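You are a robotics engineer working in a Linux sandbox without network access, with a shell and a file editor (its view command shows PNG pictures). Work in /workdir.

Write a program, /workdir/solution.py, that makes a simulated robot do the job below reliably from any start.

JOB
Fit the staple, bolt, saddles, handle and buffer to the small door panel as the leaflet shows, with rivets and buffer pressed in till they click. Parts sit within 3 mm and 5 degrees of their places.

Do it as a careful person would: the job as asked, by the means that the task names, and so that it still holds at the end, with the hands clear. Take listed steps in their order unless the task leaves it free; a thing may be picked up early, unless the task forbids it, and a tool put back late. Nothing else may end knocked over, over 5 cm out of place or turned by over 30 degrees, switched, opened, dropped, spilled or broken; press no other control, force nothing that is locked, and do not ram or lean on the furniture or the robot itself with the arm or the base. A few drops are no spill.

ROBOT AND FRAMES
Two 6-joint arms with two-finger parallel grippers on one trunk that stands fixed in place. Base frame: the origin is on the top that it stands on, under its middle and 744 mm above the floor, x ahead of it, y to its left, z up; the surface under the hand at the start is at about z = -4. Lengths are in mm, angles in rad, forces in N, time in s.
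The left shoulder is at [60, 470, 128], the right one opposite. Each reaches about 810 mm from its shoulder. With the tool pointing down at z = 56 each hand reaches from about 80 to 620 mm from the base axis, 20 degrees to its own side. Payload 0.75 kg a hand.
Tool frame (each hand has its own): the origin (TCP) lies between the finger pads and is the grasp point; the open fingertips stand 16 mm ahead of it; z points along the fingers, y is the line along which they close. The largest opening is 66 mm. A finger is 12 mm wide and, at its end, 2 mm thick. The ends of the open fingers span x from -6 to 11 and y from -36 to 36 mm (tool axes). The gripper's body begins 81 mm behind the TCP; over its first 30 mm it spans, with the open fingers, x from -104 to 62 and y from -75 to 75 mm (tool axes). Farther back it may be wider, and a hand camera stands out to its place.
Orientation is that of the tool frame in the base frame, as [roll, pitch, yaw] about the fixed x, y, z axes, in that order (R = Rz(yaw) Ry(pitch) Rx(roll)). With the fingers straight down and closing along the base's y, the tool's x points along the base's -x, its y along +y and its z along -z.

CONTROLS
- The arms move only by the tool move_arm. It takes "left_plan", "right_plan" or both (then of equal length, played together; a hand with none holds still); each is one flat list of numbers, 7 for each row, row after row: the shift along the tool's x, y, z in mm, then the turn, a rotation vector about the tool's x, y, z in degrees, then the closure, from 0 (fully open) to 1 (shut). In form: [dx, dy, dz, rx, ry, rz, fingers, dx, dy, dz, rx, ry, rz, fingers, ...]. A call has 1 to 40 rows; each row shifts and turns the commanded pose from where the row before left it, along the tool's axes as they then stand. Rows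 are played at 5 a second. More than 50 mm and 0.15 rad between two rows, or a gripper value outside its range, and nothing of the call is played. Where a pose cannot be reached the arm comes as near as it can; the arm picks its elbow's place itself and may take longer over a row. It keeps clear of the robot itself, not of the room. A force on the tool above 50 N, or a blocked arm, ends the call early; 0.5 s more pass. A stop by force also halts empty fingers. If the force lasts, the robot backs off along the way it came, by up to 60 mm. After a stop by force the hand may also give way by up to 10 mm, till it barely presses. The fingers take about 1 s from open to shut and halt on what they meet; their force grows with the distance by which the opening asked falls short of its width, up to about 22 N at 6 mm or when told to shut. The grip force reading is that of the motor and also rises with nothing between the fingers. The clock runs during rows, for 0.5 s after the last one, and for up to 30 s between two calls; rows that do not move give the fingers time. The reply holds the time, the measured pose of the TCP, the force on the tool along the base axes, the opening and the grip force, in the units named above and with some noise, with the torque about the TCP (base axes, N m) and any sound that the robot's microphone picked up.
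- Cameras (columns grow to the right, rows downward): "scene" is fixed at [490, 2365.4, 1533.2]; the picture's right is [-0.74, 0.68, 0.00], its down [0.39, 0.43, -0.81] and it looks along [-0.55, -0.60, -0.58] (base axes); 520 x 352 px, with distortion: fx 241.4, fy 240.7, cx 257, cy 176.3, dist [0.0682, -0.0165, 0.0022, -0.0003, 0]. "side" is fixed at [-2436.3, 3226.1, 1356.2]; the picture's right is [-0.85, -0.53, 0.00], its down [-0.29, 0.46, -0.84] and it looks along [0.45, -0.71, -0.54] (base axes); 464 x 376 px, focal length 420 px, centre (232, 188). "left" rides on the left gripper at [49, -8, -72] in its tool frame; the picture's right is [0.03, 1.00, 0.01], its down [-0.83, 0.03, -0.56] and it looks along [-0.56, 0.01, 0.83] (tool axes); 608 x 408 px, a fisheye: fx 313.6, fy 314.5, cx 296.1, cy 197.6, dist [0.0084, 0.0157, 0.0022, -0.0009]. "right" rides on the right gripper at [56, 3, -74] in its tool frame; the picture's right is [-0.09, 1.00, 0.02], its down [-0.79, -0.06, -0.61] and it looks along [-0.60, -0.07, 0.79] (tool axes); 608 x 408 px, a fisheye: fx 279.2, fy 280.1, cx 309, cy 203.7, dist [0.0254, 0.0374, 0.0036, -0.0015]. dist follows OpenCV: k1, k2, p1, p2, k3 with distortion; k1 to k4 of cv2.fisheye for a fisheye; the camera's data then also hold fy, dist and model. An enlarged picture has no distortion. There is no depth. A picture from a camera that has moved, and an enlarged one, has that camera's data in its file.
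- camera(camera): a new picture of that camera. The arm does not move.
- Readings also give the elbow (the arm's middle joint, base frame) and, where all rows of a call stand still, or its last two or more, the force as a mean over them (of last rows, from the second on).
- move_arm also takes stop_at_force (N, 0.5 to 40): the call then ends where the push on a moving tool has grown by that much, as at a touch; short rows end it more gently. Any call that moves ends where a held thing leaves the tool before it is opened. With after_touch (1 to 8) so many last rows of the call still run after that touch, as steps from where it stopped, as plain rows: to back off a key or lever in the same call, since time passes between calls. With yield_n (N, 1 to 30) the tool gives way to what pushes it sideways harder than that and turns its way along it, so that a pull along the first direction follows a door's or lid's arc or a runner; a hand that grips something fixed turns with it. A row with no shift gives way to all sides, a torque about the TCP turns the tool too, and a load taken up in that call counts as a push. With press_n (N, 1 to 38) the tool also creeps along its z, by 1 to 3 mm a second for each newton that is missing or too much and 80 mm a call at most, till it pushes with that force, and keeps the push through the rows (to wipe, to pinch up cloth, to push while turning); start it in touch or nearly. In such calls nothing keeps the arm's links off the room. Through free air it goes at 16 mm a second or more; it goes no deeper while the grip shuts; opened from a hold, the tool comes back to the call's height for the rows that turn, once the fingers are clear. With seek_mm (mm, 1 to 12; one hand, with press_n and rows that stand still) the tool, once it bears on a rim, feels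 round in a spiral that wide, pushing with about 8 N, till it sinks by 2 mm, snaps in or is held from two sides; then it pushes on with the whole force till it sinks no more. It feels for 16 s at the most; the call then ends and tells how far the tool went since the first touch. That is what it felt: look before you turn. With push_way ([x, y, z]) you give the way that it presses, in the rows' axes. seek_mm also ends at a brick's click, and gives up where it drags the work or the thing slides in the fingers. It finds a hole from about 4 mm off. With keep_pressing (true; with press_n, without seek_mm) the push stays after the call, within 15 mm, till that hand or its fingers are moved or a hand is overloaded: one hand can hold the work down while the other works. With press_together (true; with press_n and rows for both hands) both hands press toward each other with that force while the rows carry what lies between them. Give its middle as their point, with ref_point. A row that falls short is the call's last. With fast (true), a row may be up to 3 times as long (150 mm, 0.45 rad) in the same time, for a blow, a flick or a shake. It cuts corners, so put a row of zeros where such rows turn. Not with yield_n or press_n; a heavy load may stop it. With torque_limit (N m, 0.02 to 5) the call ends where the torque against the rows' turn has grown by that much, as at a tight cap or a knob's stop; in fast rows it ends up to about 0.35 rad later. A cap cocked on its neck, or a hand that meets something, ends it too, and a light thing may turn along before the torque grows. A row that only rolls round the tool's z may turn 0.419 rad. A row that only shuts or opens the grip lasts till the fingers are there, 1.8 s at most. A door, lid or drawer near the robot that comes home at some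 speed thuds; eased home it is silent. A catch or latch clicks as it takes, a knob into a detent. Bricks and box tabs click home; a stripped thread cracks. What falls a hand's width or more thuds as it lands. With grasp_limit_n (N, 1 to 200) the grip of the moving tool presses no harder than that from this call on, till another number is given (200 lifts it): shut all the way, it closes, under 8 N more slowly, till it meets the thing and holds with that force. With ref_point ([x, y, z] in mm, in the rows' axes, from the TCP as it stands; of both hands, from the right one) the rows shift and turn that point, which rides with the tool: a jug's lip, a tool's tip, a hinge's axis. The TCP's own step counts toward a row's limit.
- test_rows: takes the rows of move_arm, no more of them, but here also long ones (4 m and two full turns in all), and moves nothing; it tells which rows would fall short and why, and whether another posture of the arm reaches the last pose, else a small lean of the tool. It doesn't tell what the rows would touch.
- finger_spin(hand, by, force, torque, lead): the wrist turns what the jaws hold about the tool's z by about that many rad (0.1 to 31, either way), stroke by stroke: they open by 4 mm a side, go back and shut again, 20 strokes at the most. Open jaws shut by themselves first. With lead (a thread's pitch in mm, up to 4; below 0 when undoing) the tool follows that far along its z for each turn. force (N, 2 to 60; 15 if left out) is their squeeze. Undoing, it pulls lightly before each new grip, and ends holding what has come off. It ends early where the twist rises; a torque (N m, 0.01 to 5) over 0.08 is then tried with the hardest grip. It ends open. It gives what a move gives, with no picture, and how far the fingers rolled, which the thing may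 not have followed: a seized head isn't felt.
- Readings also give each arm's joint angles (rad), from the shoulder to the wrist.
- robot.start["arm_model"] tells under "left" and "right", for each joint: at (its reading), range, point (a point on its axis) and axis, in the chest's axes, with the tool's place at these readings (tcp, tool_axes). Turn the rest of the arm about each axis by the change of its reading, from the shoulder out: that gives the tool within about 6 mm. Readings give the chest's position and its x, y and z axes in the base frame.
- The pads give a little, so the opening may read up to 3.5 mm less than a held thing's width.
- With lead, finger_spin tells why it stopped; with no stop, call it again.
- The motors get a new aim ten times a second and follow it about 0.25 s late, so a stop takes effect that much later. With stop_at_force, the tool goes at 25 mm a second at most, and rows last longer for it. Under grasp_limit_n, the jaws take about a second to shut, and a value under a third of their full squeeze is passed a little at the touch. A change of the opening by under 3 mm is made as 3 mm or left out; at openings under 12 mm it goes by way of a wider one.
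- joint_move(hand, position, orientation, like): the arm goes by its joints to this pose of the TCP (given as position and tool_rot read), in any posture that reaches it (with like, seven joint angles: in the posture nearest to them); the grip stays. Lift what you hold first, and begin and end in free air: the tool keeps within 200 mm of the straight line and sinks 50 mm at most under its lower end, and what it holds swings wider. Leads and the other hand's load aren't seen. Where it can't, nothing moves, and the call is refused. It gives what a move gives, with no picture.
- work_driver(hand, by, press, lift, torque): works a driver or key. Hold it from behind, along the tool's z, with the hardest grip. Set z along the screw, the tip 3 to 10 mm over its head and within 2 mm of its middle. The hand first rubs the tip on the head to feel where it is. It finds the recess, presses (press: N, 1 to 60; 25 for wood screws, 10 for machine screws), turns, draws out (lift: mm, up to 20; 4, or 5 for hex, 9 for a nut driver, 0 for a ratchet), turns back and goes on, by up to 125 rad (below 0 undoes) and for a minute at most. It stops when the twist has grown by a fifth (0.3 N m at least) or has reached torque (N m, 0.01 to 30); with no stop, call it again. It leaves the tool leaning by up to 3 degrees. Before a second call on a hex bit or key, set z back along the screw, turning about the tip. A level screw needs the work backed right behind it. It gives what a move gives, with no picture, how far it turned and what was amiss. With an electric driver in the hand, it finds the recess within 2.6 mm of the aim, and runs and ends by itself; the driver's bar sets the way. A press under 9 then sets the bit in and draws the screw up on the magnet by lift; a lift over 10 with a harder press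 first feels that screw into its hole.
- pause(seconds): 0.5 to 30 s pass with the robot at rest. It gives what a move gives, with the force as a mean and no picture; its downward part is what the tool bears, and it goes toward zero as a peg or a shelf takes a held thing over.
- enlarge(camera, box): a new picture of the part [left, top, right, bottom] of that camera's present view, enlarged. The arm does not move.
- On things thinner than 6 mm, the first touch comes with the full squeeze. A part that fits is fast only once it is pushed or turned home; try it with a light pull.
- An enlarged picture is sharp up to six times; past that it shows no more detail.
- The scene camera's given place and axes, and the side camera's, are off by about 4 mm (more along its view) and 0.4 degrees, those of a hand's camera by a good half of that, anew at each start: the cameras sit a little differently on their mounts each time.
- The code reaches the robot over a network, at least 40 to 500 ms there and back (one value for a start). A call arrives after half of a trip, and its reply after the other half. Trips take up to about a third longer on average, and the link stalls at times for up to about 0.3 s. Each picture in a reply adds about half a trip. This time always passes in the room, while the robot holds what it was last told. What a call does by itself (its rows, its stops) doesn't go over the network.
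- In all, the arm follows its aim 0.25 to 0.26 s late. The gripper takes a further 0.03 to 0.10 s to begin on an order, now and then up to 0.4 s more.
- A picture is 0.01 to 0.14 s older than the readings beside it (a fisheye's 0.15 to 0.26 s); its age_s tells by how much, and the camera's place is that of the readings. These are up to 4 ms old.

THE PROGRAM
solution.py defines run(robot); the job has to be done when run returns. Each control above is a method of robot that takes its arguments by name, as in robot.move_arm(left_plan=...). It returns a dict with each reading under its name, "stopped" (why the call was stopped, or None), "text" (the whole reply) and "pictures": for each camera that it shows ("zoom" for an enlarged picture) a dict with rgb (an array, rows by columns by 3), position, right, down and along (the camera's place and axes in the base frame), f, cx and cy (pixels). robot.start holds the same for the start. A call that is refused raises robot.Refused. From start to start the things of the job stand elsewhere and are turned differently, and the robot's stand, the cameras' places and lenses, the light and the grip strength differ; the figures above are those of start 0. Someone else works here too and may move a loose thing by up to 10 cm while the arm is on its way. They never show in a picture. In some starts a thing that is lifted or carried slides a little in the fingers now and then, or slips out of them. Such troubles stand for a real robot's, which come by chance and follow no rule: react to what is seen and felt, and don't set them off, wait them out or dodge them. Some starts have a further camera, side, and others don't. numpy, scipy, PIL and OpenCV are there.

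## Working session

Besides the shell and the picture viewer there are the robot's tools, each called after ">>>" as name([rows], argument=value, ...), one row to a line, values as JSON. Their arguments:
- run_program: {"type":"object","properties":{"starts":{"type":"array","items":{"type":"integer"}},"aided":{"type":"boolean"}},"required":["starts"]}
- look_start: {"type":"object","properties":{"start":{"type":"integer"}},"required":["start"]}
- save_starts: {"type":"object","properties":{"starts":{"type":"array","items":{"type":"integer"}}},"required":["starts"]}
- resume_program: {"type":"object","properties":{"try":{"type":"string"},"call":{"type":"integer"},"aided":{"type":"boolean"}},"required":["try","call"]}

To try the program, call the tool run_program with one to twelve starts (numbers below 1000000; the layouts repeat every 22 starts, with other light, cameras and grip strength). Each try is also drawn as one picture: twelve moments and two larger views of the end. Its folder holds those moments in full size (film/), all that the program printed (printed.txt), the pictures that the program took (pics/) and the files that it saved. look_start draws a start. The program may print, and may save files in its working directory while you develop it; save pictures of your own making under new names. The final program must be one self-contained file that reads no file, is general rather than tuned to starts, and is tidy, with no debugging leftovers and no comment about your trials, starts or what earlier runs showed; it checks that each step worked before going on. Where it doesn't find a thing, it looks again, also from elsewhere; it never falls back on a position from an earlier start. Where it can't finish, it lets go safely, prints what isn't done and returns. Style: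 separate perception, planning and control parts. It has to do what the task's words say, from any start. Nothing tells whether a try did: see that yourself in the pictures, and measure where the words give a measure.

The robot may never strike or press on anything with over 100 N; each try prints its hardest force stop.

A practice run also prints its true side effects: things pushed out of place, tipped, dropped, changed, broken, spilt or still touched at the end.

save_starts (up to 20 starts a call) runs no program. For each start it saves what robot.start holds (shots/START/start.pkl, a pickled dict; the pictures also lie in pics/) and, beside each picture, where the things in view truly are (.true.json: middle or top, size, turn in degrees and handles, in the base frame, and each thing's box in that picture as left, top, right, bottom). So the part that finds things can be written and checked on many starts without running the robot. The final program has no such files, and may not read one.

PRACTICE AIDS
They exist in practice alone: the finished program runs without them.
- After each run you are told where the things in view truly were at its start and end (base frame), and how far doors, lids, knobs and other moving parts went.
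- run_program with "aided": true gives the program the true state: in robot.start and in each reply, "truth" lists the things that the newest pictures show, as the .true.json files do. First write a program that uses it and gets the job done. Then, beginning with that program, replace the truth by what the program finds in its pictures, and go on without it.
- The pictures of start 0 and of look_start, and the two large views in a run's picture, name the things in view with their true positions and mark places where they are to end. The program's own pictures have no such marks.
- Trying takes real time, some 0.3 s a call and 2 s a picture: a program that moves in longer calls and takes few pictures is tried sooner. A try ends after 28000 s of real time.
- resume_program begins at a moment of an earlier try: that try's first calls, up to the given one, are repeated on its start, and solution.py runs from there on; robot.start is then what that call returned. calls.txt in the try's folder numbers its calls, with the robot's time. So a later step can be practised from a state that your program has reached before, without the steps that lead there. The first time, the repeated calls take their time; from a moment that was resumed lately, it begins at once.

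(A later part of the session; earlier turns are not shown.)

```bash
cd /workdir; cat src/20_camera.py src/30_recognition.py
```

```text
# ======================================================================================
# Perception: pictures and calibration
# ======================================================================================

class Photo:
    """An enlarged picture of a hand's camera, with the arm's readings at that time."""

    def __init__(self, picture, side, q, width, calibration):
        self.rgb, self.f = picture["rgb"], picture["f"]
        self.centre = np.array([picture["cx"], picture["cy"]]) - 0.5
        self.side, self.q, self.width = side, q, width
        self._streaks = {}
        self.locate(calibration)

    def locate(self, calibration):
        self.tool = calibration.tool(self.side, self.q)
        self.camera = self.tool @ calibration.mount(self.side)
        self.eye = self.camera[:3, 3]

    def correct(self, offset):
        self.tool, self.camera, self.eye = shifted(self.tool, offset), shifted(self.camera, offset), self.eye + offset

    def without(self, pieces, frame, margin):
        """The same photo with a shape, and so many mm round it, masked."""
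        photo = copy.copy(self)
        outside = cv2.distanceTransform(1 - self.cover(pieces, frame), cv2.DIST_L2, 3)
        photo.hidden = self.hidden | (outside <= margin * self.density(frame[:3, 3]))
        return photo

    def project(self, points):
        local = (points - self.eye) @ self.camera[:3, :3]
        return self.centre + self.f * local[..., :2] / np.maximum(local[..., 2:], 1.0)

    def cast(self, pixels, height):
        """Where the rays through these pixels meet a level plane."""
        flat = (np.asarray(pixels, float) - self.centre) / self.f
        rays = np.concatenate([flat, np.ones(flat.shape[:-1] + (1,))], -1) @ self.camera[:3, :3].T
        return self.eye + rays * ((height - self.eye[2]) / np.minimum(rays[..., 2], -1e-3))[..., None]

    def inside(self, pixels, border=2):
        return ((pixels > border) & (pixels < np.array(self.rgb.shape[1::-1]) - 1 - border)).all(-1)

    def density(self, point):
        """Pixels per mm at a point."""
        return self.f / max((point - self.eye) @ self.camera[:3, 2], 1.0)

    def sample(self, image, pixels):
        cells = np.clip(np.round(pixels), 0, np.array(image.shape[1::-1]) - 1).astype(int)
        return image[cells[..., 1], cells[..., 0]]

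    def shows(self, points):
        pixels = self.project(points)
        return self.inside(pixels) & (self.sample(self.hidden, pixels) == 0)

    def cover(self, pieces, frame):
        """Mask of the pixels that a shape covers."""
        mask = np.zeros(self.rgb.shape[:2], np.uint8)
        for piece in pieces:
            pixels = np.clip(self.project(apply(frame, piece)), -9000, 9000)
            cv2.fillConvexPoly(mask, cv2.convexHull(np.round(pixels).astype(np.int32)), 1)
        return mask

    @cached_property
    def hidden(self):
        """Mask of the hand's own fingers."""
        return cv2.dilate(self.cover(hand_pieces(self.width)[0], self.tool), disc(3 + self.f / 130))

    @cached_property
    def tone(self):
        return cv2.GaussianBlur(self.rgb.astype(np.float32), (0, 0), 0.8)

    @cached_property
    def grain(self):
        """Strength of the edges that the camera's noise alone makes."""
        tone = (self.tone[:-4:8] + self.tone[2:-2:8] + self.tone[4::8]) / 3
        return 0.1 + np.median(norm(tone[:, 4:-2] - tone[:, 2:-4] - (tone[:, 6:] - tone[:, :-6]) / 3))

    def streaks(self, shrink):
        """For eight directions, how clear an edge across it passes near each pixel of a shrunk picture."""
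        if shrink not in self._streaks:
            small = cv2.resize(self.tone, None, fx=1 / shrink, fy=1 / shrink, interpolation=cv2.INTER_AREA)
            small = np.log(small + 20)
            small = 2.5 * small - 1.5 * small.mean(2, keepdims=True)
            slope = (cv2.Sobel(small, -1, 1, 0) + 1j * cv2.Sobel(small, -1, 0, 1)) / 8
            doubled = (slope ** 2).sum(2)
            clear, heading = abs(doubled) / (abs(doubled) + 0.06 ** 2), np.angle(doubled)
            maps = np.array([cv2.dilate(clear * np.exp(3 * np.cos(heading - k * np.pi / 4) - 3), np.ones((3, 3)))
                             for k in range(8)])
            maps[:, [0, -1]] = maps[:, :, [0, -1]] = 0.2
            self._streaks[shrink] = maps
        return self._streaks[shrink]


def disc(radius):
    return cv2.getStructuringElement(cv2.MORPH_ELLIPSE, (2 * int(radius) + 1,) * 2)


def stated_camera(picture):
    axes = np.array([picture["right"], picture["down"], picture["along"]]).T
    return pose(Rotation.from_matrix(axes).as_matrix(), picture["position"])


def stated_tool(reply, side):
    return pose(Rotation.from_euler("xyz", reply[side + "_tool_rot"]).as_matrix(), reply[side + "_position"])


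def dark_dots(photo, darkness=0.5):
    """Centres of the small dark spots that lie on an even background: holes and screw heads."""
    grey = cv2.GaussianBlur(photo.rgb.astype(np.float32).mean(2), (0, 0), 0.6)
    ground = cv2.morphologyEx(cv2.GaussianBlur(grey, (0, 0), 1.5), cv2.MORPH_CLOSE, np.ones((41, 41)))
    count, labels, stats, _ = cv2.connectedComponentsWithStats((grey < darkness * ground).astype(np.uint8))
    dots = []
    for label in range(1, count):
        x, y, w, h, area = stats[label]
        corners = np.array([[x, y], [x + w, y + h]])
        if area < max(8, 0.5 * w * h) or max(w, h) > 3 * min(w, h) or not photo.inside(corners, 5).all():
            continue
        window = np.s_[y - 4:y + h + 4, x - 4:x + w + 4]
        patch, core = grey[window], (labels[window] == label).astype(np.uint8)
        near = cv2.dilate(core, np.ones((5, 5))) > 0
        ring = patch[(cv2.dilate(core, np.ones((7, 7))) > 0) & ~near]
        bright, dark = np.median(ring), patch[core > 0].min()
        if ring.std() > 0.16 * bright or dark > (darkness + 0.1) * bright:
            continue
        weight = np.clip(((bright - patch) / (bright - dark) - 0.2) / 0.4, 0, 1) * near
        dots.append(np.array(ndimage.center_of_mass(weight))[::-1] + [x - 4, y - 4])
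    return np.reshape(dots, (-1, 2))


def match_pattern(points, pattern, tolerance, stretch):
    """Finds a flat pattern among points, at any turn and within a stretch of its size.

    Gives the indices of the matched pattern points and of their partners.
    """
    seen, model = points[:, :2] @ [1, 1j], pattern[:, :2] @ [1, 1j]
    best, nothing = 0.0, np.zeros(0, int)
    found = nothing, nothing
    first, second = np.nonzero(~np.eye(len(seen), dtype=bool))
    for a, b in itertools.combinations(range(len(model)), 2):
        ratio = (seen[first] - seen[second]) / (model[a] - model[b])
        keep = abs(abs(ratio) - 1) < stretch
        if not keep.any():
            continue
        laid = seen[first[keep], None] + ratio[keep, None] * (model - model[a])
        gaps = abs(laid[:, :, None] - seen)
        score = np.clip(1 - (gaps.min(2) / tolerance) ** 2, 0, 1).sum(1)
        if score.max() > best:
            best, gap = score.max(), gaps[score.argmax()]
            hit = np.nonzero(gap.min(1) < tolerance)[0]
            found = hit, gap.argmin(1)[hit]
    return found


def lay_pattern(pattern, points):
    """Level pose and size factor that lay a flat pattern on its points."""
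    seen, model = points[:, :2] @ [1, 1j], pattern[:, :2] @ [1, 1j]
    ratio, origin = np.polyfit(model, seen, 1)
    return pose(turn(2, np.angle(ratio)), [origin.real, origin.imag, points[:, 2].mean()]), abs(ratio)


class Calibration:
    """Where the tools and cameras truly are, and the panel's pose and size, from views of its holes."""

    # Spread of each arm's errors: joint zeros, base shift, base tilt, camera shift, camera turn, flex.
    ARM_SPREAD = np.array([.025, .01, .01, .05, .05, .05, 3, 3, 3, .008, .008,
                           2.5, 2.5, 4, .004, .004, .003, .002, .002])
    # Spread of the panel's x, y, z, yaw and size factor about their first estimate.
    PANEL_SPREAD = np.array([50, 50, 30, 0.2, 0.1])

    def __init__(self, start):
        self.arms = {side: Kinematics(start, side) for side in SIDES}
        self.mounts = {side: invert(stated_tool(start, side)) @ stated_camera(start["pictures"][side])
                       for side in SIDES}
        self.errors = {side: np.zeros(len(self.ARM_SPREAD)) for side in SIDES}
        self.placing = None
        self.sightings = []

    @property
    def panel(self):
        return pose(turn(2, self.placing[3]), self.placing[:3])

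    @property
    def scale(self):
        return self.placing[4]

    @property
    def holes(self):
        return apply(self.panel, PANEL_HOLES * self.scale)

    def base(self, side):
        error = self.errors[side]
        return nudged(pose(), np.append(error[6:11], 0), self.arms[side].shoulder)

    def mount(self, side):
        return self.mounts[side] @ from_twist(self.errors[side][11:17])

    def offsets(self, side, q):
        error = self.errors[side]
        offsets = np.zeros_like(q) + error[:6]
        offsets[..., 1] += error[17] * (np.sin(q[..., 1]) + 0.6 * np.sin(q[..., 1] + q[..., 2]))
        offsets[..., 2] += error[18] * np.sin(q[..., 1] + q[..., 2])
        return offsets

    def tool(self, side, q):
        """True tool pose(s) at these joint readings."""
        return self.base(side) @ self.arms[side].forward(q + self.offsets(side, q))

    def joints(self, side, tool):
        """Joint readings at which the tool truly has these pose(s)."""
        q = self.arms[side].inverse(invert(self.base(side)) @ tool)
        return q - self.offsets(side, q)

    def views(self, side):
        return sum(photo.side == side for photo, _, _ in self.sightings)

    def learn(self, photo):
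        """Takes in the panel's holes that a photo shows; tells whether there were enough."""
        dots = dark_dots(photo)
        if len(dots) < 4:
            return False
        if self.views(photo.side) < 3:
            scale, height = (1.0, PANEL_TOP - 5) if self.placing is None else (self.scale, self.placing[2])
            spots = photo.cast(dots, height)
            holes, partners = match_pattern(spots, PANEL_HOLES * scale, 13, 0.2)
            if len(holes) < 6:
                return False
            _, flat = cv2.findHomography(PANEL_HOLES[holes, :2], dots[partners], cv2.RANSAC, 1.0)
            holes, partners = holes[flat[:, 0] > 0], partners[flat[:, 0] > 0]
            if len(holes) < 6:
                return False
            if self.placing is None:
                frame, _ = lay_pattern(PANEL_HOLES[holes], spots[partners])
                self.placing = np.array([*frame[:3, 3], to_twist(frame)[5], 1.0])
        else:
            gaps = norm(self.holes[:, None] - photo.cast(dots, self.placing[2]))
            holes = np.nonzero(gaps.min(1) < 9)[0]
            partners = gaps.argmin(1)[holes]
            if len(holes) < 4:
                return False
        self.sightings.append((photo, holes, dots[partners]))
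        self._solve()
        return True

    def _solve(self):
        """Adjusts all errors at once. Each view's own reading noise is allowed for by weighting."""
        first = self.placing.copy()
        weights = []
        for photo, holes, _ in self.sightings:
            points = self.holes[holes]
            noise = [(photo.project(apply(nudged(pose(), step, photo.eye), points)) - photo.project(points)).ravel()
                     for step in np.diag([0.13] * 3 + [4e-4] * 3)]
            spread = np.transpose(noise) @ noise + 0.15 ** 2 * np.eye(2 * len(holes))
            weights.append(np.linalg.inv(np.linalg.cholesky(spread)))

        def residuals(x):
            self.placing = first + x[:5] * self.PANEL_SPREAD
            self.errors = dict(zip(SIDES, x[5:].reshape(2, -1) * self.ARM_SPREAD))
            parts, points = [x], self.holes
            for (photo, holes, pixels), weight in zip(self.sightings, weights):
                photo.locate(self)
                parts.append(weight @ (photo.project(points[holes]) - pixels).ravel())
            return np.concatenate(parts)

        x = np.concatenate([np.zeros(5)] + [self.errors[side] / self.ARM_SPREAD for side in SIDES])
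        x = least_squares(residuals, x, method="lm", max_nfev=6 * len(x)).x
        residuals(least_squares(residuals, x, loss="soft_l1", f_scale=3, max_nfev=4).x)
# ======================================================================================
# Perception: finding parts by colour and fitting their outlines to edges
# ======================================================================================

@dataclass(eq=False)
class Sighting:
    """A part as one or more photos show it. Support is the share of its outline that lies on edges."""
    kind: Kind
    pose: np.ndarray
    support: float
    shown: float

    @property
    def middle(self):
        return apply(self.pose, self.kind.middle)


def outline(photo, kind, frame, count):
    """Points on the visible outline of a part, their pixels and normals, and the share that is in view."""
    below = apply(invert(frame), photo.eye)[2] < 0
    loops = [loop - below * kind.PLATE * kind.scale * UP for loop in kind.sheets + kind.rims]
    shapes = kind.solids + loops
    corners = apply(frame, np.vstack(shapes))
    pixels = np.clip(photo.project(corners), -9000, 9000).astype(np.float32)
    firsts = np.cumsum([0] + [len(shape) for shape in shapes])
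    hulls = [cv2.convexHull(pixels[a:b], returnPoints=False)[:, 0] + a for a, b in zip(firsts, firsts[1:])]
    body = np.zeros(photo.rgb.shape[:2], np.uint8)
    for hull in hulls[:len(kind.pieces)]:
        cv2.fillConvexPoly(body, np.round(16 * pixels[hull]).astype(np.int32), 1, shift=4)
    tails, heads = np.concatenate(hulls), np.concatenate([np.append(hull[1:], hull[0]) for hull in hulls])
    strokes = pixels[heads] - pixels[tails]
    run = np.append(0, np.cumsum(norm(strokes) + 1e-6))
    share, stroke = np.modf(np.interp((np.arange(3 * count) + 0.5) * run[-1] / (3 * count), run, range(len(run))))
    stroke = stroke.astype(int)
    points = corners[tails[stroke]] + share[:, None] * (corners[heads] - corners[tails])[stroke]
    normals, pixels = unit(strokes[stroke, ::-1] * [1, -1]), photo.project(points)
    free = (photo.sample(body, pixels + 1.7 * normals) == 0) | (tails[stroke] >= firsts[len(kind.pieces)])
    inside = photo.inside(pixels, 5)
    seen = np.nonzero(free & inside & (photo.sample(photo.hidden, pixels) == 0))[0]
    shown = inside.mean() * len(seen) / max((free & inside).sum(), 1)
    seen = seen[np.linspace(0, len(seen) - 1, min(count, len(seen))).astype(int)]
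    return points[seen], pixels[seen], normals[seen], shown


def edges_across(photo, pixels, normals, reach):
    """Offsets and strengths (0 to 1) of the clearest edges on short lines across an outline."""
    steps = np.arange(-reach - 4, reach + 5)
    lines = (pixels[:, None] + normals[:, None] * steps[:, None]).astype(np.float32)
    along = (normals[:, None, ::-1] * [1, -1]).astype(np.float32)
    tones = sum(cv2.remap(photo.tone, lines + k * along, None, cv2.INTER_LINEAR, borderMode=cv2.BORDER_REPLICATE)
                for k in (-2, 0, 2)) / 3
    jump = norm(tones[:, 4:-2] - tones[:, 2:-4] - (tones[:, 6:] - tones[:, :-6]) / 3)
    before, here, after = jump[:, :-2], jump[:, 1:-1], jump[:, 2:]
    peaks = here * ((here > before) & (here >= after))
    offsets = steps[4:-4] + (peaks > 0) * 0.5 * (before - after) / np.minimum(before + after - 2 * here, -1e-6)
    best = np.argsort(-peaks, 1)[:, :4]
    peaks, offsets = np.take_along_axis(peaks, best, 1), np.take_along_axis(offsets, best, 1)
    return offsets, peaks ** 2 / (peaks ** 2 + (4 * photo.grain) ** 2 + 0.1 * peaks[:, :1] ** 2)


def refine(photos, kind, guess, spread, slack=1.5, expected=None, pivot=None, axes=np.eye(3)):
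    """Draws a part's pose onto the edges in the photos, from up to about twice the slack (mm) away.

    The spread tells how far it may shift along, and turn about, the axes through the pivot.
    """
    expected = guess if expected is None else expected
    pivot = apply(expected, kind.middle) if pivot is None else pivot
    stiffness = np.kron(np.eye(2), axes.T) / np.array(spread)[:, None]
    frame = guess
    for tolerance in np.geomspace(slack, 0.1, 12):
        strayed = stiffness @ to_twist(shifted(frame, -pivot) @ invert(shifted(expected, -pivot)))
        rows, gaps, support, shown = [stiffness], [-strayed], [], []
        for photo in photos:
            points, pixels, normals, share = outline(photo, kind, frame, 160)
            if len(points) < 12:
                continue
            width = np.clip(tolerance * photo.density(pivot), 0.9, 20)
            offsets, strengths = edges_across(photo, pixels, normals, int(3 * width) + 2)
            weights = strengths * np.exp(-0.5 * (offsets / width) ** 2)
            total = weights.sum(1)
            trust = np.sqrt(total / (total + 0.2) * 60 * share / len(points)) / width
            pull = np.column_stack([photo.f * normals, ((photo.centre - pixels) * normals).sum(1)])
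            pull = pull @ photo.camera[:3, :3].T / ((points - photo.eye) @ photo.camera[:3, 2])[:, None]
            rows.append(trust[:, None] * np.hstack([pull, np.cross(points - pivot, pull)]))
            gaps.append(trust * (weights * offsets).sum(1) / (total + 1e-9))
            support.append(weights.max(1).mean())
            shown.append(share)
        if not shown:
            return Sighting(kind, guess, 0.0, 0.0)
        frame = nudged(frame, np.linalg.lstsq(np.vstack(rows), np.concatenate(gaps), rcond=None)[0], pivot)
    return Sighting(kind, frame, np.average(support, weights=shown), max(shown))


def best_guesses(photo, kind, frames, shifts, step, count):
    """Of all the poses, each with all the shifts, those whose outline runs along most edges."""
    shrink = max(1, round(step * photo.density(frames[0, :3, 3]) / 2))
    streaks = photo.streaks(shrink)
    moves = (shifts @ photo.camera[:3, :3]).astype(np.float32)

    def score(points, bins, moves):
        local = points[:, None] + moves
        scaled = local[..., :2] * (np.float32(photo.f / shrink) / np.maximum(local[..., 2:], 1))
        cells = np.clip(scaled + np.float32((photo.centre + 0.5) / shrink), 0, streaks.shape[1] - 1).astype(int)
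        return streaks[bins[:, None], cells[..., 1], cells[..., 0]].mean(0)

    guesses = []
    for frame in frames:
        points, _, normals, shown = outline(photo, kind, frame, 72)
        if len(points) < 24:
            continue
        points = apply(invert(photo.camera), points).astype(np.float32)
        bins = np.round(np.arctan2(normals[:, 1], normals[:, 0]) * 8 / np.pi).astype(int) % 8
        likely = np.argsort(-score(points[::4], bins[::4], moves))[:40]
        scores = score(points, bins, moves[likely]) * min(1, 0.4 + shown)
        guesses.append((scores.max(), shifted(frame, shifts[likely[scores.argmax()]])))
    return sorted(guesses, key=lambda guess: -guess[0])[:count]


def guess_lying(photo, kind, spot, reach, count=4):
    """Likely poses of a part that lies within reach of a spot on a level surface."""
    step = np.clip(kind.radius / 25, 1.0, 3.0)
    around = np.pi if kind.turns == 2 else 2 * np.pi
    rotations = turn(2, np.arange(0, around, 2.2 * step / kind.radius)) @ kind.lying
    span = np.arange(-reach, reach + step, 1.2 * step)
    shifts = block(span, span, 0)
    return best_guesses(photo, kind, kind.resting(rotations, spot), shifts[norm(shifts) <= reach], step, count)


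def find_held(photos, kind, held):
    """The part in the hand that took the first photo. It may have slid or turned between the pads."""
    tool = photos[0].tool
    axes, pivot = tool[:3, :3], apply(tool, FINGERTIP - 4 * UP)
    step = np.clip(kind.radius / 40, 0.7, 1.5)
    frames = np.array([nudged(tool @ held, np.append(np.zeros(3), angle * DEG * axes[:, 1]), pivot)
                       for angle in range(-48, 49, 4)])
    span = np.arange(-9, 9.1, step)
    slid = [frame for _, frame in best_guesses(photos[0], kind, frames, block(span, 0, span) @ axes.T, step, 3)]
    sightings = [refine(photos, kind, guess, (1, 0.7, 1, 0.012, 0.06, 0.012), 1.2, pivot=pivot, axes=axes)
                 for guess in [tool @ held] + slid]
    return max(sightings, key=lambda seen: seen.support + 0.05 * (seen is sightings[0]))


def lying_spread(kind):
    """How far a lying part may be off a guess; the long bolt may rest aslant on something."""
    return (20, 20, 8, 0.2, 0.1, 0.3) if kind.name == "bolt" else (20, 20, 0.5, 0.02, 0.02, 0.5)


def tint(rgb, table):
    """For each material, how clearly (above 0) colours differ from the table's in its way."""
    red, green, blue = np.moveaxis(np.log((rgb + 8) / (table + 8)), -1, 0)
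    return {"steel": np.minimum(blue - red - 0.13, blue - 0.25),
            "black": np.minimum(blue - red - 0.13, -red - 0.4),
            "red": red - green - 0.25,
            "brass": np.minimum((red + green) / 2 - blue + np.maximum(green - 0.15, 0), green - red + 0.35) - 0.05}


def certainty(photo, seen, table):
    """Support of a sighting, raised or lowered by how clearly it has its material's colour."""
    cover = photo.cover(seen.kind.pieces, seen.pose)
    border = cv2.dilate(cover, disc(3 * min(photo.density(seen.middle), 8))) - cover
    inner, outer = (photo.tone[(mask > 0) & (photo.hidden == 0)] for mask in (cover, border))
    if not len(inner) or not len(outer):
        return 0.0
    grounds = [table, np.median(outer, 0)] if seen.kind.colour == "brass" else [table]
    clarity = min(np.percentile(tint(inner, ground)[seen.kind.colour], 55) for ground in grounds)
    return seen.support + min(clarity, 0.25) - 0.3 * (clarity < 0)


def coloured_spots(photo, table, density):
    """Pixels in the middle of part-sized patches of each material's colour."""
    tints, spots = tint(photo.tone, table), []
    for colour in ("steel", "black", "red"):
        mask = ((tints[colour] > 0) & (photo.hidden == 0)).astype(np.uint8)
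        mask = cv2.morphologyEx(mask, cv2.MORPH_CLOSE, disc(1.5 * density))
        wide = cv2.distanceTransform(mask, cv2.DIST_L2, 3) > 22 * density
        mask &= cv2.distanceTransform((~wide).astype(np.uint8), cv2.DIST_L2, 3) > 33 * density
        mask = cv2.morphologyEx(mask, cv2.MORPH_OPEN, disc(2.2 * density))
        mask = cv2.morphologyEx(mask, cv2.MORPH_CLOSE, disc(7 * density))
        _, _, stats, centres = cv2.connectedComponentsWithStats(mask)
        spots += [(colour, centre) for centre, area in zip(centres[1:], stats[1:, 4])
                  if area > (80 if colour == "red" else 250) * density ** 2]
    ground = cv2.medianBlur(photo.rgb, 2 * int(15 * density) + 1).astype(np.float32)
    shine = np.clip(np.minimum(tints["brass"], tint(photo.tone, ground)["brass"]), 0, 0.3) * (photo.hidden == 0)
    shine = cv2.GaussianBlur(shine, (0, 0), 5 * density) * (5 * density) ** 2
    xx, xy, yy = (cv2.Sobel(shine, -1, 2 - k, k) / 4 for k in range(3))
    bump = -(xx + yy) / 2 - 1.2 * np.hypot((xx - yy) / 2, xy)
    rows, columns = np.nonzero((bump > 0.002) & (bump == cv2.dilate(bump, disc(9 * density))))
    return spots + [("brass", np.array([columns[k], rows[k]], float)) for k in np.argsort(-bump[rows, columns])]
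```

```bash
cd /workdir; cat src/40_bench.py src/50_planning.py
```

```text
# ======================================================================================
# Perception: what stands and lies on the bench
# ======================================================================================

class Relief:
    """Height of the obstacles over the bench, in cells of 1 mm, widened by three margins."""
    CORNER = np.array([-250, -700])
    MARGINS = (1, 4, 10)

    def __init__(self, level, pieces):
        heights = np.full((1400, 1100), level, np.float32)
        for piece in sorted(pieces, key=lambda piece: piece[:, 2].max()):
            hull = cv2.convexHull(np.round(16 * (piece[:, :2] - self.CORNER)).astype(np.int32))
            cv2.fillConvexPoly(heights, hull, piece[:, 2].max(), shift=4)
        self.maps = {margin: cv2.dilate(heights, disc(margin)) for margin in self.MARGINS}

    def height(self, points, margin):
        x, y = (np.clip(points[..., k] - self.CORNER[k] + 0.5, 0, size - 1).astype(np.int32)
                for k, size in enumerate((1100, 1400)))
        return self.maps[margin][y, x]

    def clearance(self, points, margin):
        """How far rows of points stay above everything within the margin."""
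        return (points[..., 2] - self.height(points, margin)).min(-1)

    def hides(self, points, eye):
        slope = (eye - points) / np.maximum((eye - points)[..., 2:], 1.0)
        return self.clearance(points[..., None, :] + slope[..., None, :] * [[8], [16], [24]], 1) < 0


class Bench:
    """The table with its fixed things, the loose parts and the parts that are in their seats."""

    def __init__(self, calibration):
        self.panel, self.scale, self.holes = calibration.panel, calibration.scale, calibration.holes
        self.level = self.panel[2, 3] - PANEL_TOP * self.scale
        self.kinds = catalogue(self.scale)
        self.shoulders = np.array([calibration.arms[side].shoulder for side in SIDES])
        self.overviews = [photo for photo, _, _ in calibration.sightings]
        self.furniture = {kind: None for kind in furniture(self.scale)}
        self.leaflet = None
        self.loose, self.fitted = [], {}
        self.wood = {side: self._table_colour(side) for side in SIDES}

    def _table_colour(self, side):
        around = block(np.arange(-300, 301, 8), np.arange(-280, 100, 8), -PANEL_TOP)
        around = apply(self.panel, self.scale * around[(abs(around[:, 0]) > 190) | (around[:, 1] < -175)])
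        return np.median(np.vstack([photo.sample(photo.tone, photo.project(around[photo.shows(around)]))
                                    for photo in self.overviews if photo.side == side]), 0)

    def seat_pose(self, seat):
        return self.panel @ pose(turn(2, seat.yaw), self.scale * np.array(seat.position))

    def find_seated(self, photos, seat):
        """The part that stands at or near a seat, if one shows there."""
        kind, frame = self.kinds[seat.name], self.seat_pose(seat)
        spread = (1, 1, 2, 0.02, 0.02, 0.01) if kind.is_pin else (2, 2, 1, 0.03, 0.03, 0.05)
        seen = max((refine(photos, kind.seated, shifted(frame, lift * UP), spread, slack)
                    for lift, slack in ((0, 0.6), (1, 1.5), (3, 1.5))), key=lambda seen: seen.support)
        sure = certainty(photos[0], seen, self.wood[photos[0].side]) > 0.5 if kind.is_pin else seen.support > 0.42
        say(' seated', seat.name, tw(invert(frame) @ seen.pose), round(seen.support, 2), round(certainty(photos[0], seen, self.wood[photos[0].side]), 2))  #DEV
        for k, photo in enumerate(photos): shot(photo, [seen], 'seated%d' % k)  #DEV
        return Sighting(kind, seen.pose, seen.support, seen.shown) if sure else None

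    def missing(self):
        """The kinds of which fewer parts are known than the job needs."""
        known = [part.kind for part in self.loose + list(self.fitted.values())]
        return [kind for name, kind in self.kinds.items() if known.count(kind) < sum(s.name == name for s in SEATS)]

    def on_panel(self, points, border=0):
        local = apply(invert(self.panel), points)[..., :2]
        low, high = self.scale * PANEL_IN_JIG[0][[0, -1], :2]
        return ((local > low + border) & (local < high - border)).all(-1)

    def ground(self, point):
        """The spot on the panel or the table under a point."""
        return np.append(point[:2], self.panel[2, 3] if self.on_panel(point) else self.level)

    def wall_gap(self, points):
        """How far points keep from where walls may be: beside the arms' feet and behind the leaflet."""
        local = (points - self.panel[:3, 3]) @ self.panel[:3, :2]
        right, left = apply(invert(self.panel), self.shoulders)[:, 0]
        front = 110 if self.leaflet is None else apply(invert(self.panel), self.leaflet[0][:3, 3])[1]
        return np.minimum(np.minimum(right + 105 - local[..., 0], local[..., 0] - left + 160), front + 180 - local[..., 1])

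    def relief(self, without=None):
        pieces = [apply(self.panel, self.scale * piece) for piece in PANEL_IN_JIG]
        pieces += [ring(50, 80) - [50, 0, 0], ring(36, 900) - [50, 0, 0]]
        pieces += [ring(78, 70) + shoulder for shoulder in self.shoulders]
        frame, width = self.leaflet or (self.panel @ pose(None, self.scale * np.array([0, 100, -PANEL_TOP])), 700)
        pieces += [apply(frame, block((-width / 2, width / 2), (depth, 0.48 * width), 1.4 * depth + 12))
                   for depth in np.arange(-2, 0.48 * width, 4)]
        for thing in self.loose + list(self.fitted.values()) + list(self.furniture.values()):
            if thing is not None and thing is not without:
                pieces += [apply(thing.pose, piece) for piece in thing.kind.pieces]
        return Relief(self.level, pieces)

    def landmarks(self, point):
        """The panel's open holes and the fitted plates round a point, as one shape in the panel's frame."""
        plates = [part for part in self.fitted.values() if not part.kind.is_pin]
        holes = [ring(3.8 if hole == 8 else 2.8) + PANEL_HOLES[hole] for hole in range(9)
                 if norm(self.holes[hole] - point) < 110
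                 and not any(norm(self.holes[hole] - apply(part.pose, rim[0])) < 8
                             for part in plates for rim in part.kind.rims)]
        solids, sheets, rims = ([apply(invert(self.panel) @ part.pose, shape) / self.scale for part in plates
                                 if norm(part.middle - point) < part.kind.radius + 45
                                 for shape in getattr(part.kind, group)] for group in ("solids", "sheets", "rims"))
        return Kind("landmarks", "steel", self.scale, [], solids, sheets, rims + holes)

    def drift(self, photo, point):
        """How far the panel round a point appears shifted in a photo, by the arm's remaining error."""
        marks = self.landmarks(point)
        shifts = block(np.arange(-5, 5.1, 0.5), np.arange(-5, 5.1, 0.5), 0) @ photo.camera[:3, :3].T
        guesses = [guess for _, guess in best_guesses(photo, marks, self.panel[None], shifts, 0.7, 1)]
        seen = max((refine([photo], marks, guess, (1.5, 1.5, 1.5, 0.003, 0.003, 0.004), 1.0, self.panel, point)
                    for guess in guesses + [self.panel]), key=lambda seen: seen.support)
        MARKS.append(Sighting(marks, self.panel, seen.support, seen.shown))  #DEV
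        return (apply(seen.pose @ invert(self.panel), point) - point) * (seen.support > 0.3)

    def find_furniture(self, photo):
        """Looks for the rack and the stand, which stand square to the panel."""
        spot = photo.cast(np.array(photo.rgb.shape[:2]) / 2, self.level)
        span = np.arange(-270, 271, 3.0)
        shifts = block(span, span, 0)
        shifts = shifts[photo.shows(spot + shifts) & ~self.on_panel(spot + shifts, -40)]
        for kind, known in self.furniture.items():
            if not len(shifts) or (known and known.support * known.shown > 0.6):
                continue
            frames = kind.resting(self.panel[:3, :3] @ turn(2, np.arange(-4, 5, 2) * DEG), spot + shifts.mean(0))
            for _, guess in best_guesses(photo, kind, frames, shifts - shifts.mean(0), 3, 3):
                seen = refine([photo], kind, guess, (20, 20, 1, 0.005, 0.005, 0.05), 3)
                if seen.support > 0.55 and seen.support * seen.shown > (known.support * known.shown if known else 0.36):
                    self.furniture[kind] = known = seen

    def find_leaflet(self):
        """Finds the leaflet's lower edge: a long step from wood to paper beyond the panel."""
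        along, away = np.arange(-440, 441, 5.0), np.arange(95, 330, 2.0)
        floor = shifted(self.panel, -PANEL_TOP * self.scale * UP)
        cells = apply(floor, block(along, away, 0))
        votes, views = np.zeros(len(cells)), np.zeros(len(cells))
        for photo in self.overviews:
            shown = photo.shows(cells) & ~self.on_panel(photo.cast(photo.project(cells), self.panel[2, 3]), -3)
            pale = tint(photo.sample(photo.tone, photo.project(cells)), self.wood[photo.side])["steel"] > 0
            votes, views = votes + (shown & pale), views + shown
        paper = ((votes + 0.005) / (views + 0.01)).reshape(len(along), -1)
        best = 25
        for slant in np.arange(-9, 9.1, 0.5) * DEG:
            rows = np.arange(len(away)) + np.round(along * np.tan(slant) / 2).astype(int)[:, None]
            sheared = np.take_along_axis(paper, np.clip(rows, 0, len(away) - 1), 1)
            step = np.clip(2 * (sheared[:, 4:] - sheared[:, :-4]) - 1, 0, 1)
            row = step.sum(0).argmax()
            if step[:, row].sum() > best:
                best = step[:, row].sum()
                runs, count = ndimage.label(sheared[:, row + 3:row + 6].mean(1) > 0.35)
                run = along[runs == 1 + ndimage.sum(step[:, row], runs, range(1, count + 1)).argmax()]
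                middle = (run.mean(), away[row + 2] + run.mean() * np.tan(slant), 0)
                self.leaflet = floor @ pose(turn(2, slant), middle), np.ptp(run) + 8

    def suspects(self, photo):
        """Rough sightings, in an overview, of parts that are not known yet."""
        relief, wood = self.relief(), self.wood[photo.side]
        density = photo.density(photo.cast(np.array(photo.rgb.shape[:2]) / 2, self.level))
        found = []
        for colour, pixel in coloured_spots(photo, wood, np.clip(density, 0.8, 3)):
            spot = photo.cast(pixel, self.panel[2, 3] + 4) - 4 * UP
            if not self.on_panel(spot):
                spot = photo.cast(pixel, self.level + 4) - 4 * UP
            elif colour == "steel":
                continue
            if relief.height(spot, 1) > spot[2] + 35 or self.wall_gap(spot) < -20 or spot[0] < -90:
                continue
            if any(covers(photo, part, pixel) for part in found + self.loose + list(self.fitted.values())):
                continue
            seen = self.identify(photo, [kind for kind in self.missing() if kind.colour == colour], spot, 0.4)
            if seen and seen.support > 0.36 and relief.clearance(apply(seen.pose, seen.kind.points), 1) > -20:
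                found.append(seen)
        return sorted(found, key=lambda seen: -seen.support)

    def identify(self, photo, kinds, spot, stray):
        """The best fitting part of these kinds that lies near a spot, if any is likely."""
        sightings = [refine([photo], kind, guess, lying_spread(kind), 0.5 + kind.radius / 30)
                     for kind in kinds for score, guess in guess_lying(photo, kind, spot, 7 + stray * kind.radius)
                     if score > 0.55]
        sightings = [seen for seen in sightings if certainty(photo, seen, self.wood[photo.side]) > 0.52]
        return max(sightings, key=lambda seen: seen.support + 0.2 * (seen.kind.name == "bolt"), default=None)


def covers(photo, part, pixel):
    """Whether a part appears at a pixel, or within a few mm of it."""
    near = 4 * photo.density(part.middle)
    if norm(photo.project(part.middle) - pixel) > (1 + part.kind.radius / 3) * near:
        return False
    return photo.sample(photo.cover(part.kind.pieces, part.pose), pixel + lathe((near / 2, 0), (near, 0))[:, :2]).any()
# ======================================================================================
# Planning
# ======================================================================================

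HOVER = 40.0


@dataclass
class Move:
    """One carry of a part: to its seat, or to a spot from which it can be gripped anew."""
    part: Sighting
    side: str
    grip: Grip
    target: np.ndarray
    final: bool
    cost: float


def other(side):
    return SIDES[1 - SIDES.index(side)]


def distance_to_link(points, first, last):
    """Distance of rows of points from the line between two joints."""
    link, points = (last - first)[..., None, :], points - first[..., None, :]
    share = np.clip((points * link).sum(-1) / (link * link).sum(-1), 0, 1)
    return norm(points - share[..., None] * link).min(-1)


class Planner:
    """Chooses grips, viewpoints and paths. Without a bench it only knows to stay high."""

    def __init__(self, calibration, bench=None, without=None):
        self.calibration, self.bench = calibration, bench
        self.relief = bench.relief(without) if bench else Relief(
            40, [block((x, 850), (-700, 700), 1.4 * (x - 380)) for x in range(400, 700, 10)])

    def parked(self, side):
        sign = self.calibration.arms[side].sign
        return self.calibration.arms[side].inverse(pose(turn(2, sign * np.pi / 2) @ turn(1, np.pi - 0.4),
                                                        [300, -sign * 390, 230]))

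    def body_gaps(self, side, q, load=None):
        """How far the hand's body and the arm stay above things, and how far from walls and the robot."""
        arm = self.calibration.arms[side]
        elbow, wrist, _, tool = arm.frames(q + self.calibration.offsets(side, q))
        points = apply(self.calibration.tool(side, q), HAND)
        forearm = wrist[:, None] + np.linspace(0, 0.7, 8)[:, None] * (elbow - wrist)[:, None] - 65 * UP
        above = self.relief.clearance(np.concatenate([points, forearm], 1), 10)
        outer = HAND[norm(HAND[:, :2]) > 55][::2]
        outer = apply(tool, outer if load is None else np.vstack([outer, load]))
        gaps = [distance_to_link(outer, elbow, wrist) - 36, distance_to_link(outer, arm.shoulder, elbow) - 60,
                290 - (arm.sign * outer[..., 1]).max(-1)]
        if self.bench:
            corner = arm.shoulder + 300 * (turn(2, arm.sign * q[:, 0]) @ turn(1, q[:, 1]))[..., 2]
            gaps += [self.bench.wall_gap(points).min(-1), self.bench.wall_gap(corner) - 25]
        return above, np.min(gaps, 0)

    def costs(self, side, tools, fingers, leeway=0.0):
        """How awkward tool poses are, when they are approached from above; infinite if impossible."""
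        arm = self.calibration.arms[side]
        q, over = self.calibration.joints(side, np.array([tools, shifted(tools, HOVER * UP)]))
        slack = np.minimum(arm.slack(q), arm.slack(over))
        costs = np.full(len(tools), np.inf)
        able = np.nonzero((slack > 0.02 - leeway / 40) & (abs(q - over).max(1) < 0.6) & (tools[:, 2, 2] < -0.4))[0]
        if len(able):
            above, beside = self.body_gaps(side, q[able])
            tips = apply(tools[able], fingers)
            clear = (above > 5 - 2 * leeway) & (beside > -2 * leeway) & (self.relief.clearance(tips, 1) > -1.2 - leeway)
            watcher = self.calibration.tool(other(side), self.parked(other(side))) @ self.calibration.mount(other(side))
            screens = angle_between(tools[able, :3, 2], tips[:, 0] - watcher[:3, 3]) < 45 * DEG
            costs[able] = np.where(clear, 0, np.inf) + (
                1.5 * (self.relief.clearance(tips, 4) < -1.2) + 3 * np.exp(-abs(above) / 12) + np.exp(-abs(beside) / 10)
                + 2 * np.exp(-slack[able] / 0.15) + 3 * (1 + tools[able, 2, 2])
                + 4 * (screens & self.bench.on_panel(tips[:, 0])))
        return costs

    def hold_costs(self, holds, frames):
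        """Cost of holding a part in each pose (rows) with each pair of hand and grip (columns)."""
        return np.transpose([grip.cost / 2 + self.costs(side, frames @ grip.tool, grip.fingers) for side, grip in holds])

    def stopovers(self, kind, count=400):
        """Poses in which a part could lie free on the table."""
        x, y, yaw = grid(np.arange(100, 541, 20), np.arange(-460, 461, 20), np.arange(0, 360, 15) * DEG)
        spots = np.column_stack([x, y, np.full(len(x), self.bench.level)])
        order = np.random.default_rng(0).permutation(len(x))[:15 * count]
        frames = kind.resting(turn(2, yaw[order]) @ kind.lying, spots[order])
        points = np.concatenate([apply(frames, kind.probes), spots[order, None] + lathe((12, 0), (26, 0))], 1)
        free = self.relief.height(points, 10).max(1) < self.bench.level + 1
        free &= abs(points[:, :, None, :2] - self.bench.shoulders[:, :2]).max(-1).min((1, 2)) > 115
        return frames[free & (points[..., 0].min(1) > 20)][:count]

    def next_move(self, part, seat, failed, detour):
        """The first carry of the cheapest way to a seat, straight or by a detour. Failed grips count against it."""
        kind = part.kind
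        holds = list(itertools.product(SIDES, kind.grips))
        taking = self.hold_costs(holds, part.pose[None])[0] + [4 * failed.count(grip) for _, grip in holds]
        keep = [k for k, (_, grip) in enumerate(holds) if grip.seats or k in np.argsort(taking)[:5]]
        holds, taking = [holds[k] for k in keep], taking[keep]
        targets = shifted(self.bench.seat_pose(seat), kind.proud * UP) @ kind.symmetries
        leaving = np.where([grip.seats for _, grip in holds], self.hold_costs(holds, targets), np.inf)
        if detour and np.isfinite(taking.min()):
            stops = self.stopovers(kind)
            holding, onward = self.hold_costs(holds, stops), leaving
            for _ in range(3):
                onward = np.vstack([leaving, holding + 4 + (holding + onward.min(0)).min(1, keepdims=True)])
            targets, leaving = np.vstack([targets, stops]), onward
        total = taking + leaving
        target, hold = np.unravel_index(total.argmin(), total.shape)
        return Move(part, *holds[hold], targets[target], target < kind.turns, total.min())

    def refuge(self, move, held, tool):
        """A carry to the nearest free spot where a part can be laid down as it now sits in the hand."""
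        kind = move.part.kind
        stops = self.stopovers(kind)
        costs = self.costs(move.side, stops @ invert(held), move.grip.fingers, 2)
        twists = to_twist(invert(tool) @ stops @ invert(held))
        costs += norm(twists[:, :3]) / 100 + norm(twists[:, 3:])
        if not np.isfinite(costs.min()):
            raise Setback(f"there is no room to lay the {kind.name} down")
        return Move(move.part, move.side, move.grip, stops[costs.argmin()], False, costs.min())

    def pressing(self, point, busy):
        """The hand and the tool pose that put the shut fingertips on a point."""
        yaw, lean = grid(np.arange(0, 360, 15) * DEG, np.array([0, -10, 10]) * DEG)
        rotations = turn(2, yaw) @ turn(1, np.pi - lean)
        tools = pose(rotations, point - rotations @ FINGERTIP)
        costs = np.array([self.costs(side, tools, finger_points(0, 4)) + (side != busy)
                          + abs(self.calibration.joints(side, tools)[:, 5]) / 10 for side in SIDES])
        if not np.isfinite(costs.min()):
            raise Setback("there is no room to press")
        side, best = np.unravel_index(costs.argmin(), costs.shape)
        return SIDES[side], tools[best]

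    def viewpoints(self, side, targets, distance, yaw, pitch, roll=0.0):
        """Joint angles that aim the camera at targets, and which of them are free."""
        rotation = turn(2, yaw) @ turn(1, np.pi - pitch) @ turn(0, roll)
        sight = self.calibration.mount(side)[:3, 3] + distance * turn(1, -0.3)[:, 2]
        tools = pose(rotation, targets - rotation @ sight)
        q = self.calibration.joints(side, tools)
        above, beside = self.body_gaps(side, q)
        above = np.minimum(above, self.relief.clearance(apply(tools, finger_points(0, 66)[::5]), 10))
        return q, (self.calibration.arms[side].slack(q) > 0.05) & (above > 35) & (beside > 10)

    def viewpoint(self, side, target, distance, *wanted):
        """The free view of a target that is nearest to a wanted yaw, pitch and roll (degrees), if any."""
        angles = grid(np.arange(-180, 180, 15), np.arange(-30, 61, 10), np.arange(-30, 31, 15))
        q, free = self.viewpoints(side, target, distance, *(DEG * angle for angle in angles))
        off = abs((np.transpose(angles) - wanted + 180) % 360 - 180) @ [0.4, 1, 1]
        return q[free][off[free].argmin()] if free.any() else None

    def route(self, side, start, goal, width, load=None):
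        """Joint waypoints to a goal, as low as is safe for the hand and the points of its load."""
        arm = self.calibration.arms[side]
        carried = finger_points(width, width)[::2]
        carried = carried if load is None else np.vstack([carried, load])

        def raised(q, height):
            lifted = arm.inverse(shifted(arm.forward(q), height * UP))
            return np.append(np.clip(lifted, arm.low, arm.high)[:3], q[3:])

        def drawn_in(q):
            return np.array([q[0], -0.1, 1.55, 0, 1.5, q[5]])

        def margin(path):
            q = np.vstack([np.linspace(a, b, int(abs(a - b).max() / 0.03) + 2) for a, b in zip([start] + path, path)])
            above, beside = self.body_gaps(side, q, load)
            above = np.minimum(above, self.relief.clearance(apply(self.calibration.tool(side, q), carried), 10))
            steps = np.arange(len(q))
            needed = np.minimum(np.minimum(above[0] + steps, above[-1] + steps[::-1]) - 4, 20)
            return min((above - needed).min(), beside.min() - min(beside[0], beside[-1], 4) + 4)

        paths = [[goal]] + [[raised(start, height), raised(goal, height), goal] for height in (30, 70, 130)]
        middle = drawn_in((start + goal) / 2)
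        vias = ([middle], [drawn_in(start), drawn_in(goal)],
                *([np.r_[heading, middle[1:5], q[5]] for q in (start, goal)] for heading in (0.3, 1.0)))
        paths += [[raised(start, 50), *via, raised(goal, 50), goal] for via in vias]
        margins = []
        for path in paths:
            margins.append(margin(path))
            if margins[-1] >= 0:
                break
        if max(margins) < -14:
            raise Setback("no clear path was found")
        return paths[np.argmax(margins)]


class Lookout:
    """Chooses overviews so that the places that matter most, and were seen least, come into view."""

    def __init__(self, planner):
        self.planner, bench = planner, planner.bench
        cells = block(np.arange(-50, 631, 20), np.arange(-560, 561, 20), bench.level)
        cells[:, 2] = planner.relief.height(cells, 1)
        self.cells = cells[(cells[:, 2] < bench.level + 40) & (bench.wall_gap(cells) > 0)] + 2 * UP
        self.interest = np.exp(-(norm((self.cells[:, :2] - [290, -40]) / [290, 520])) ** 4)
        x, y, yaw, pitch = grid(np.arange(60, 541, 96), np.arange(-450, 451, 100), np.arange(0, 360, 45), (-12, 12))
        targets = np.column_stack([x, y, np.full(len(x), bench.level)])
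        self.views, sights = [], []
        for side in SIDES:
            sample = next(photo for photo in bench.overviews if photo.side == side)
            q, free = planner.viewpoints(side, targets, 320, yaw * DEG, pitch * DEG)
            self.views += [(side, joints) for joints in q[free]]
            sights += [self.sight(sample, tool) for tool in planner.calibration.tool(side, q[free])]
        self.sights = np.array(sights)

    def sight(self, photo, tool):
        """How well (0 to 1) such a photo would show each cell, if taken from this tool pose."""
        eye = apply(tool @ invert(photo.tool), photo.eye)
        shown = photo.shows(apply(photo.tool @ invert(tool), self.cells + ring(14)[::8, None])).all(0)
        steep = np.clip(4 * unit(eye - self.cells)[:, 2] - 2.4, 0, 1) * (norm(eye - self.cells) < 480)
        return steep * (shown & ~self.planner.relief.hides(self.cells, eye))

    def note(self, photo):
        self.interest *= 1 - 0.9 * self.sight(photo, photo.tool)

    def attend(self, point, radius, weight):
        """Makes the cells round a point matter as much as so many unseen ones."""
        bell = np.exp(-(norm(self.cells[:, :2] - point[:2]) / radius) ** 2)
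        self.interest += weight * bell / max(bell.sum(), 1.0)

    def next_view(self, side, q):
        effort = [abs(joints - q).max() if other == side else 8 for other, joints in self.views]
        best = np.argmax(self.sights @ self.interest / np.add(effort, 8))
        self.sights[best] = 0
        return self.views[best]
```

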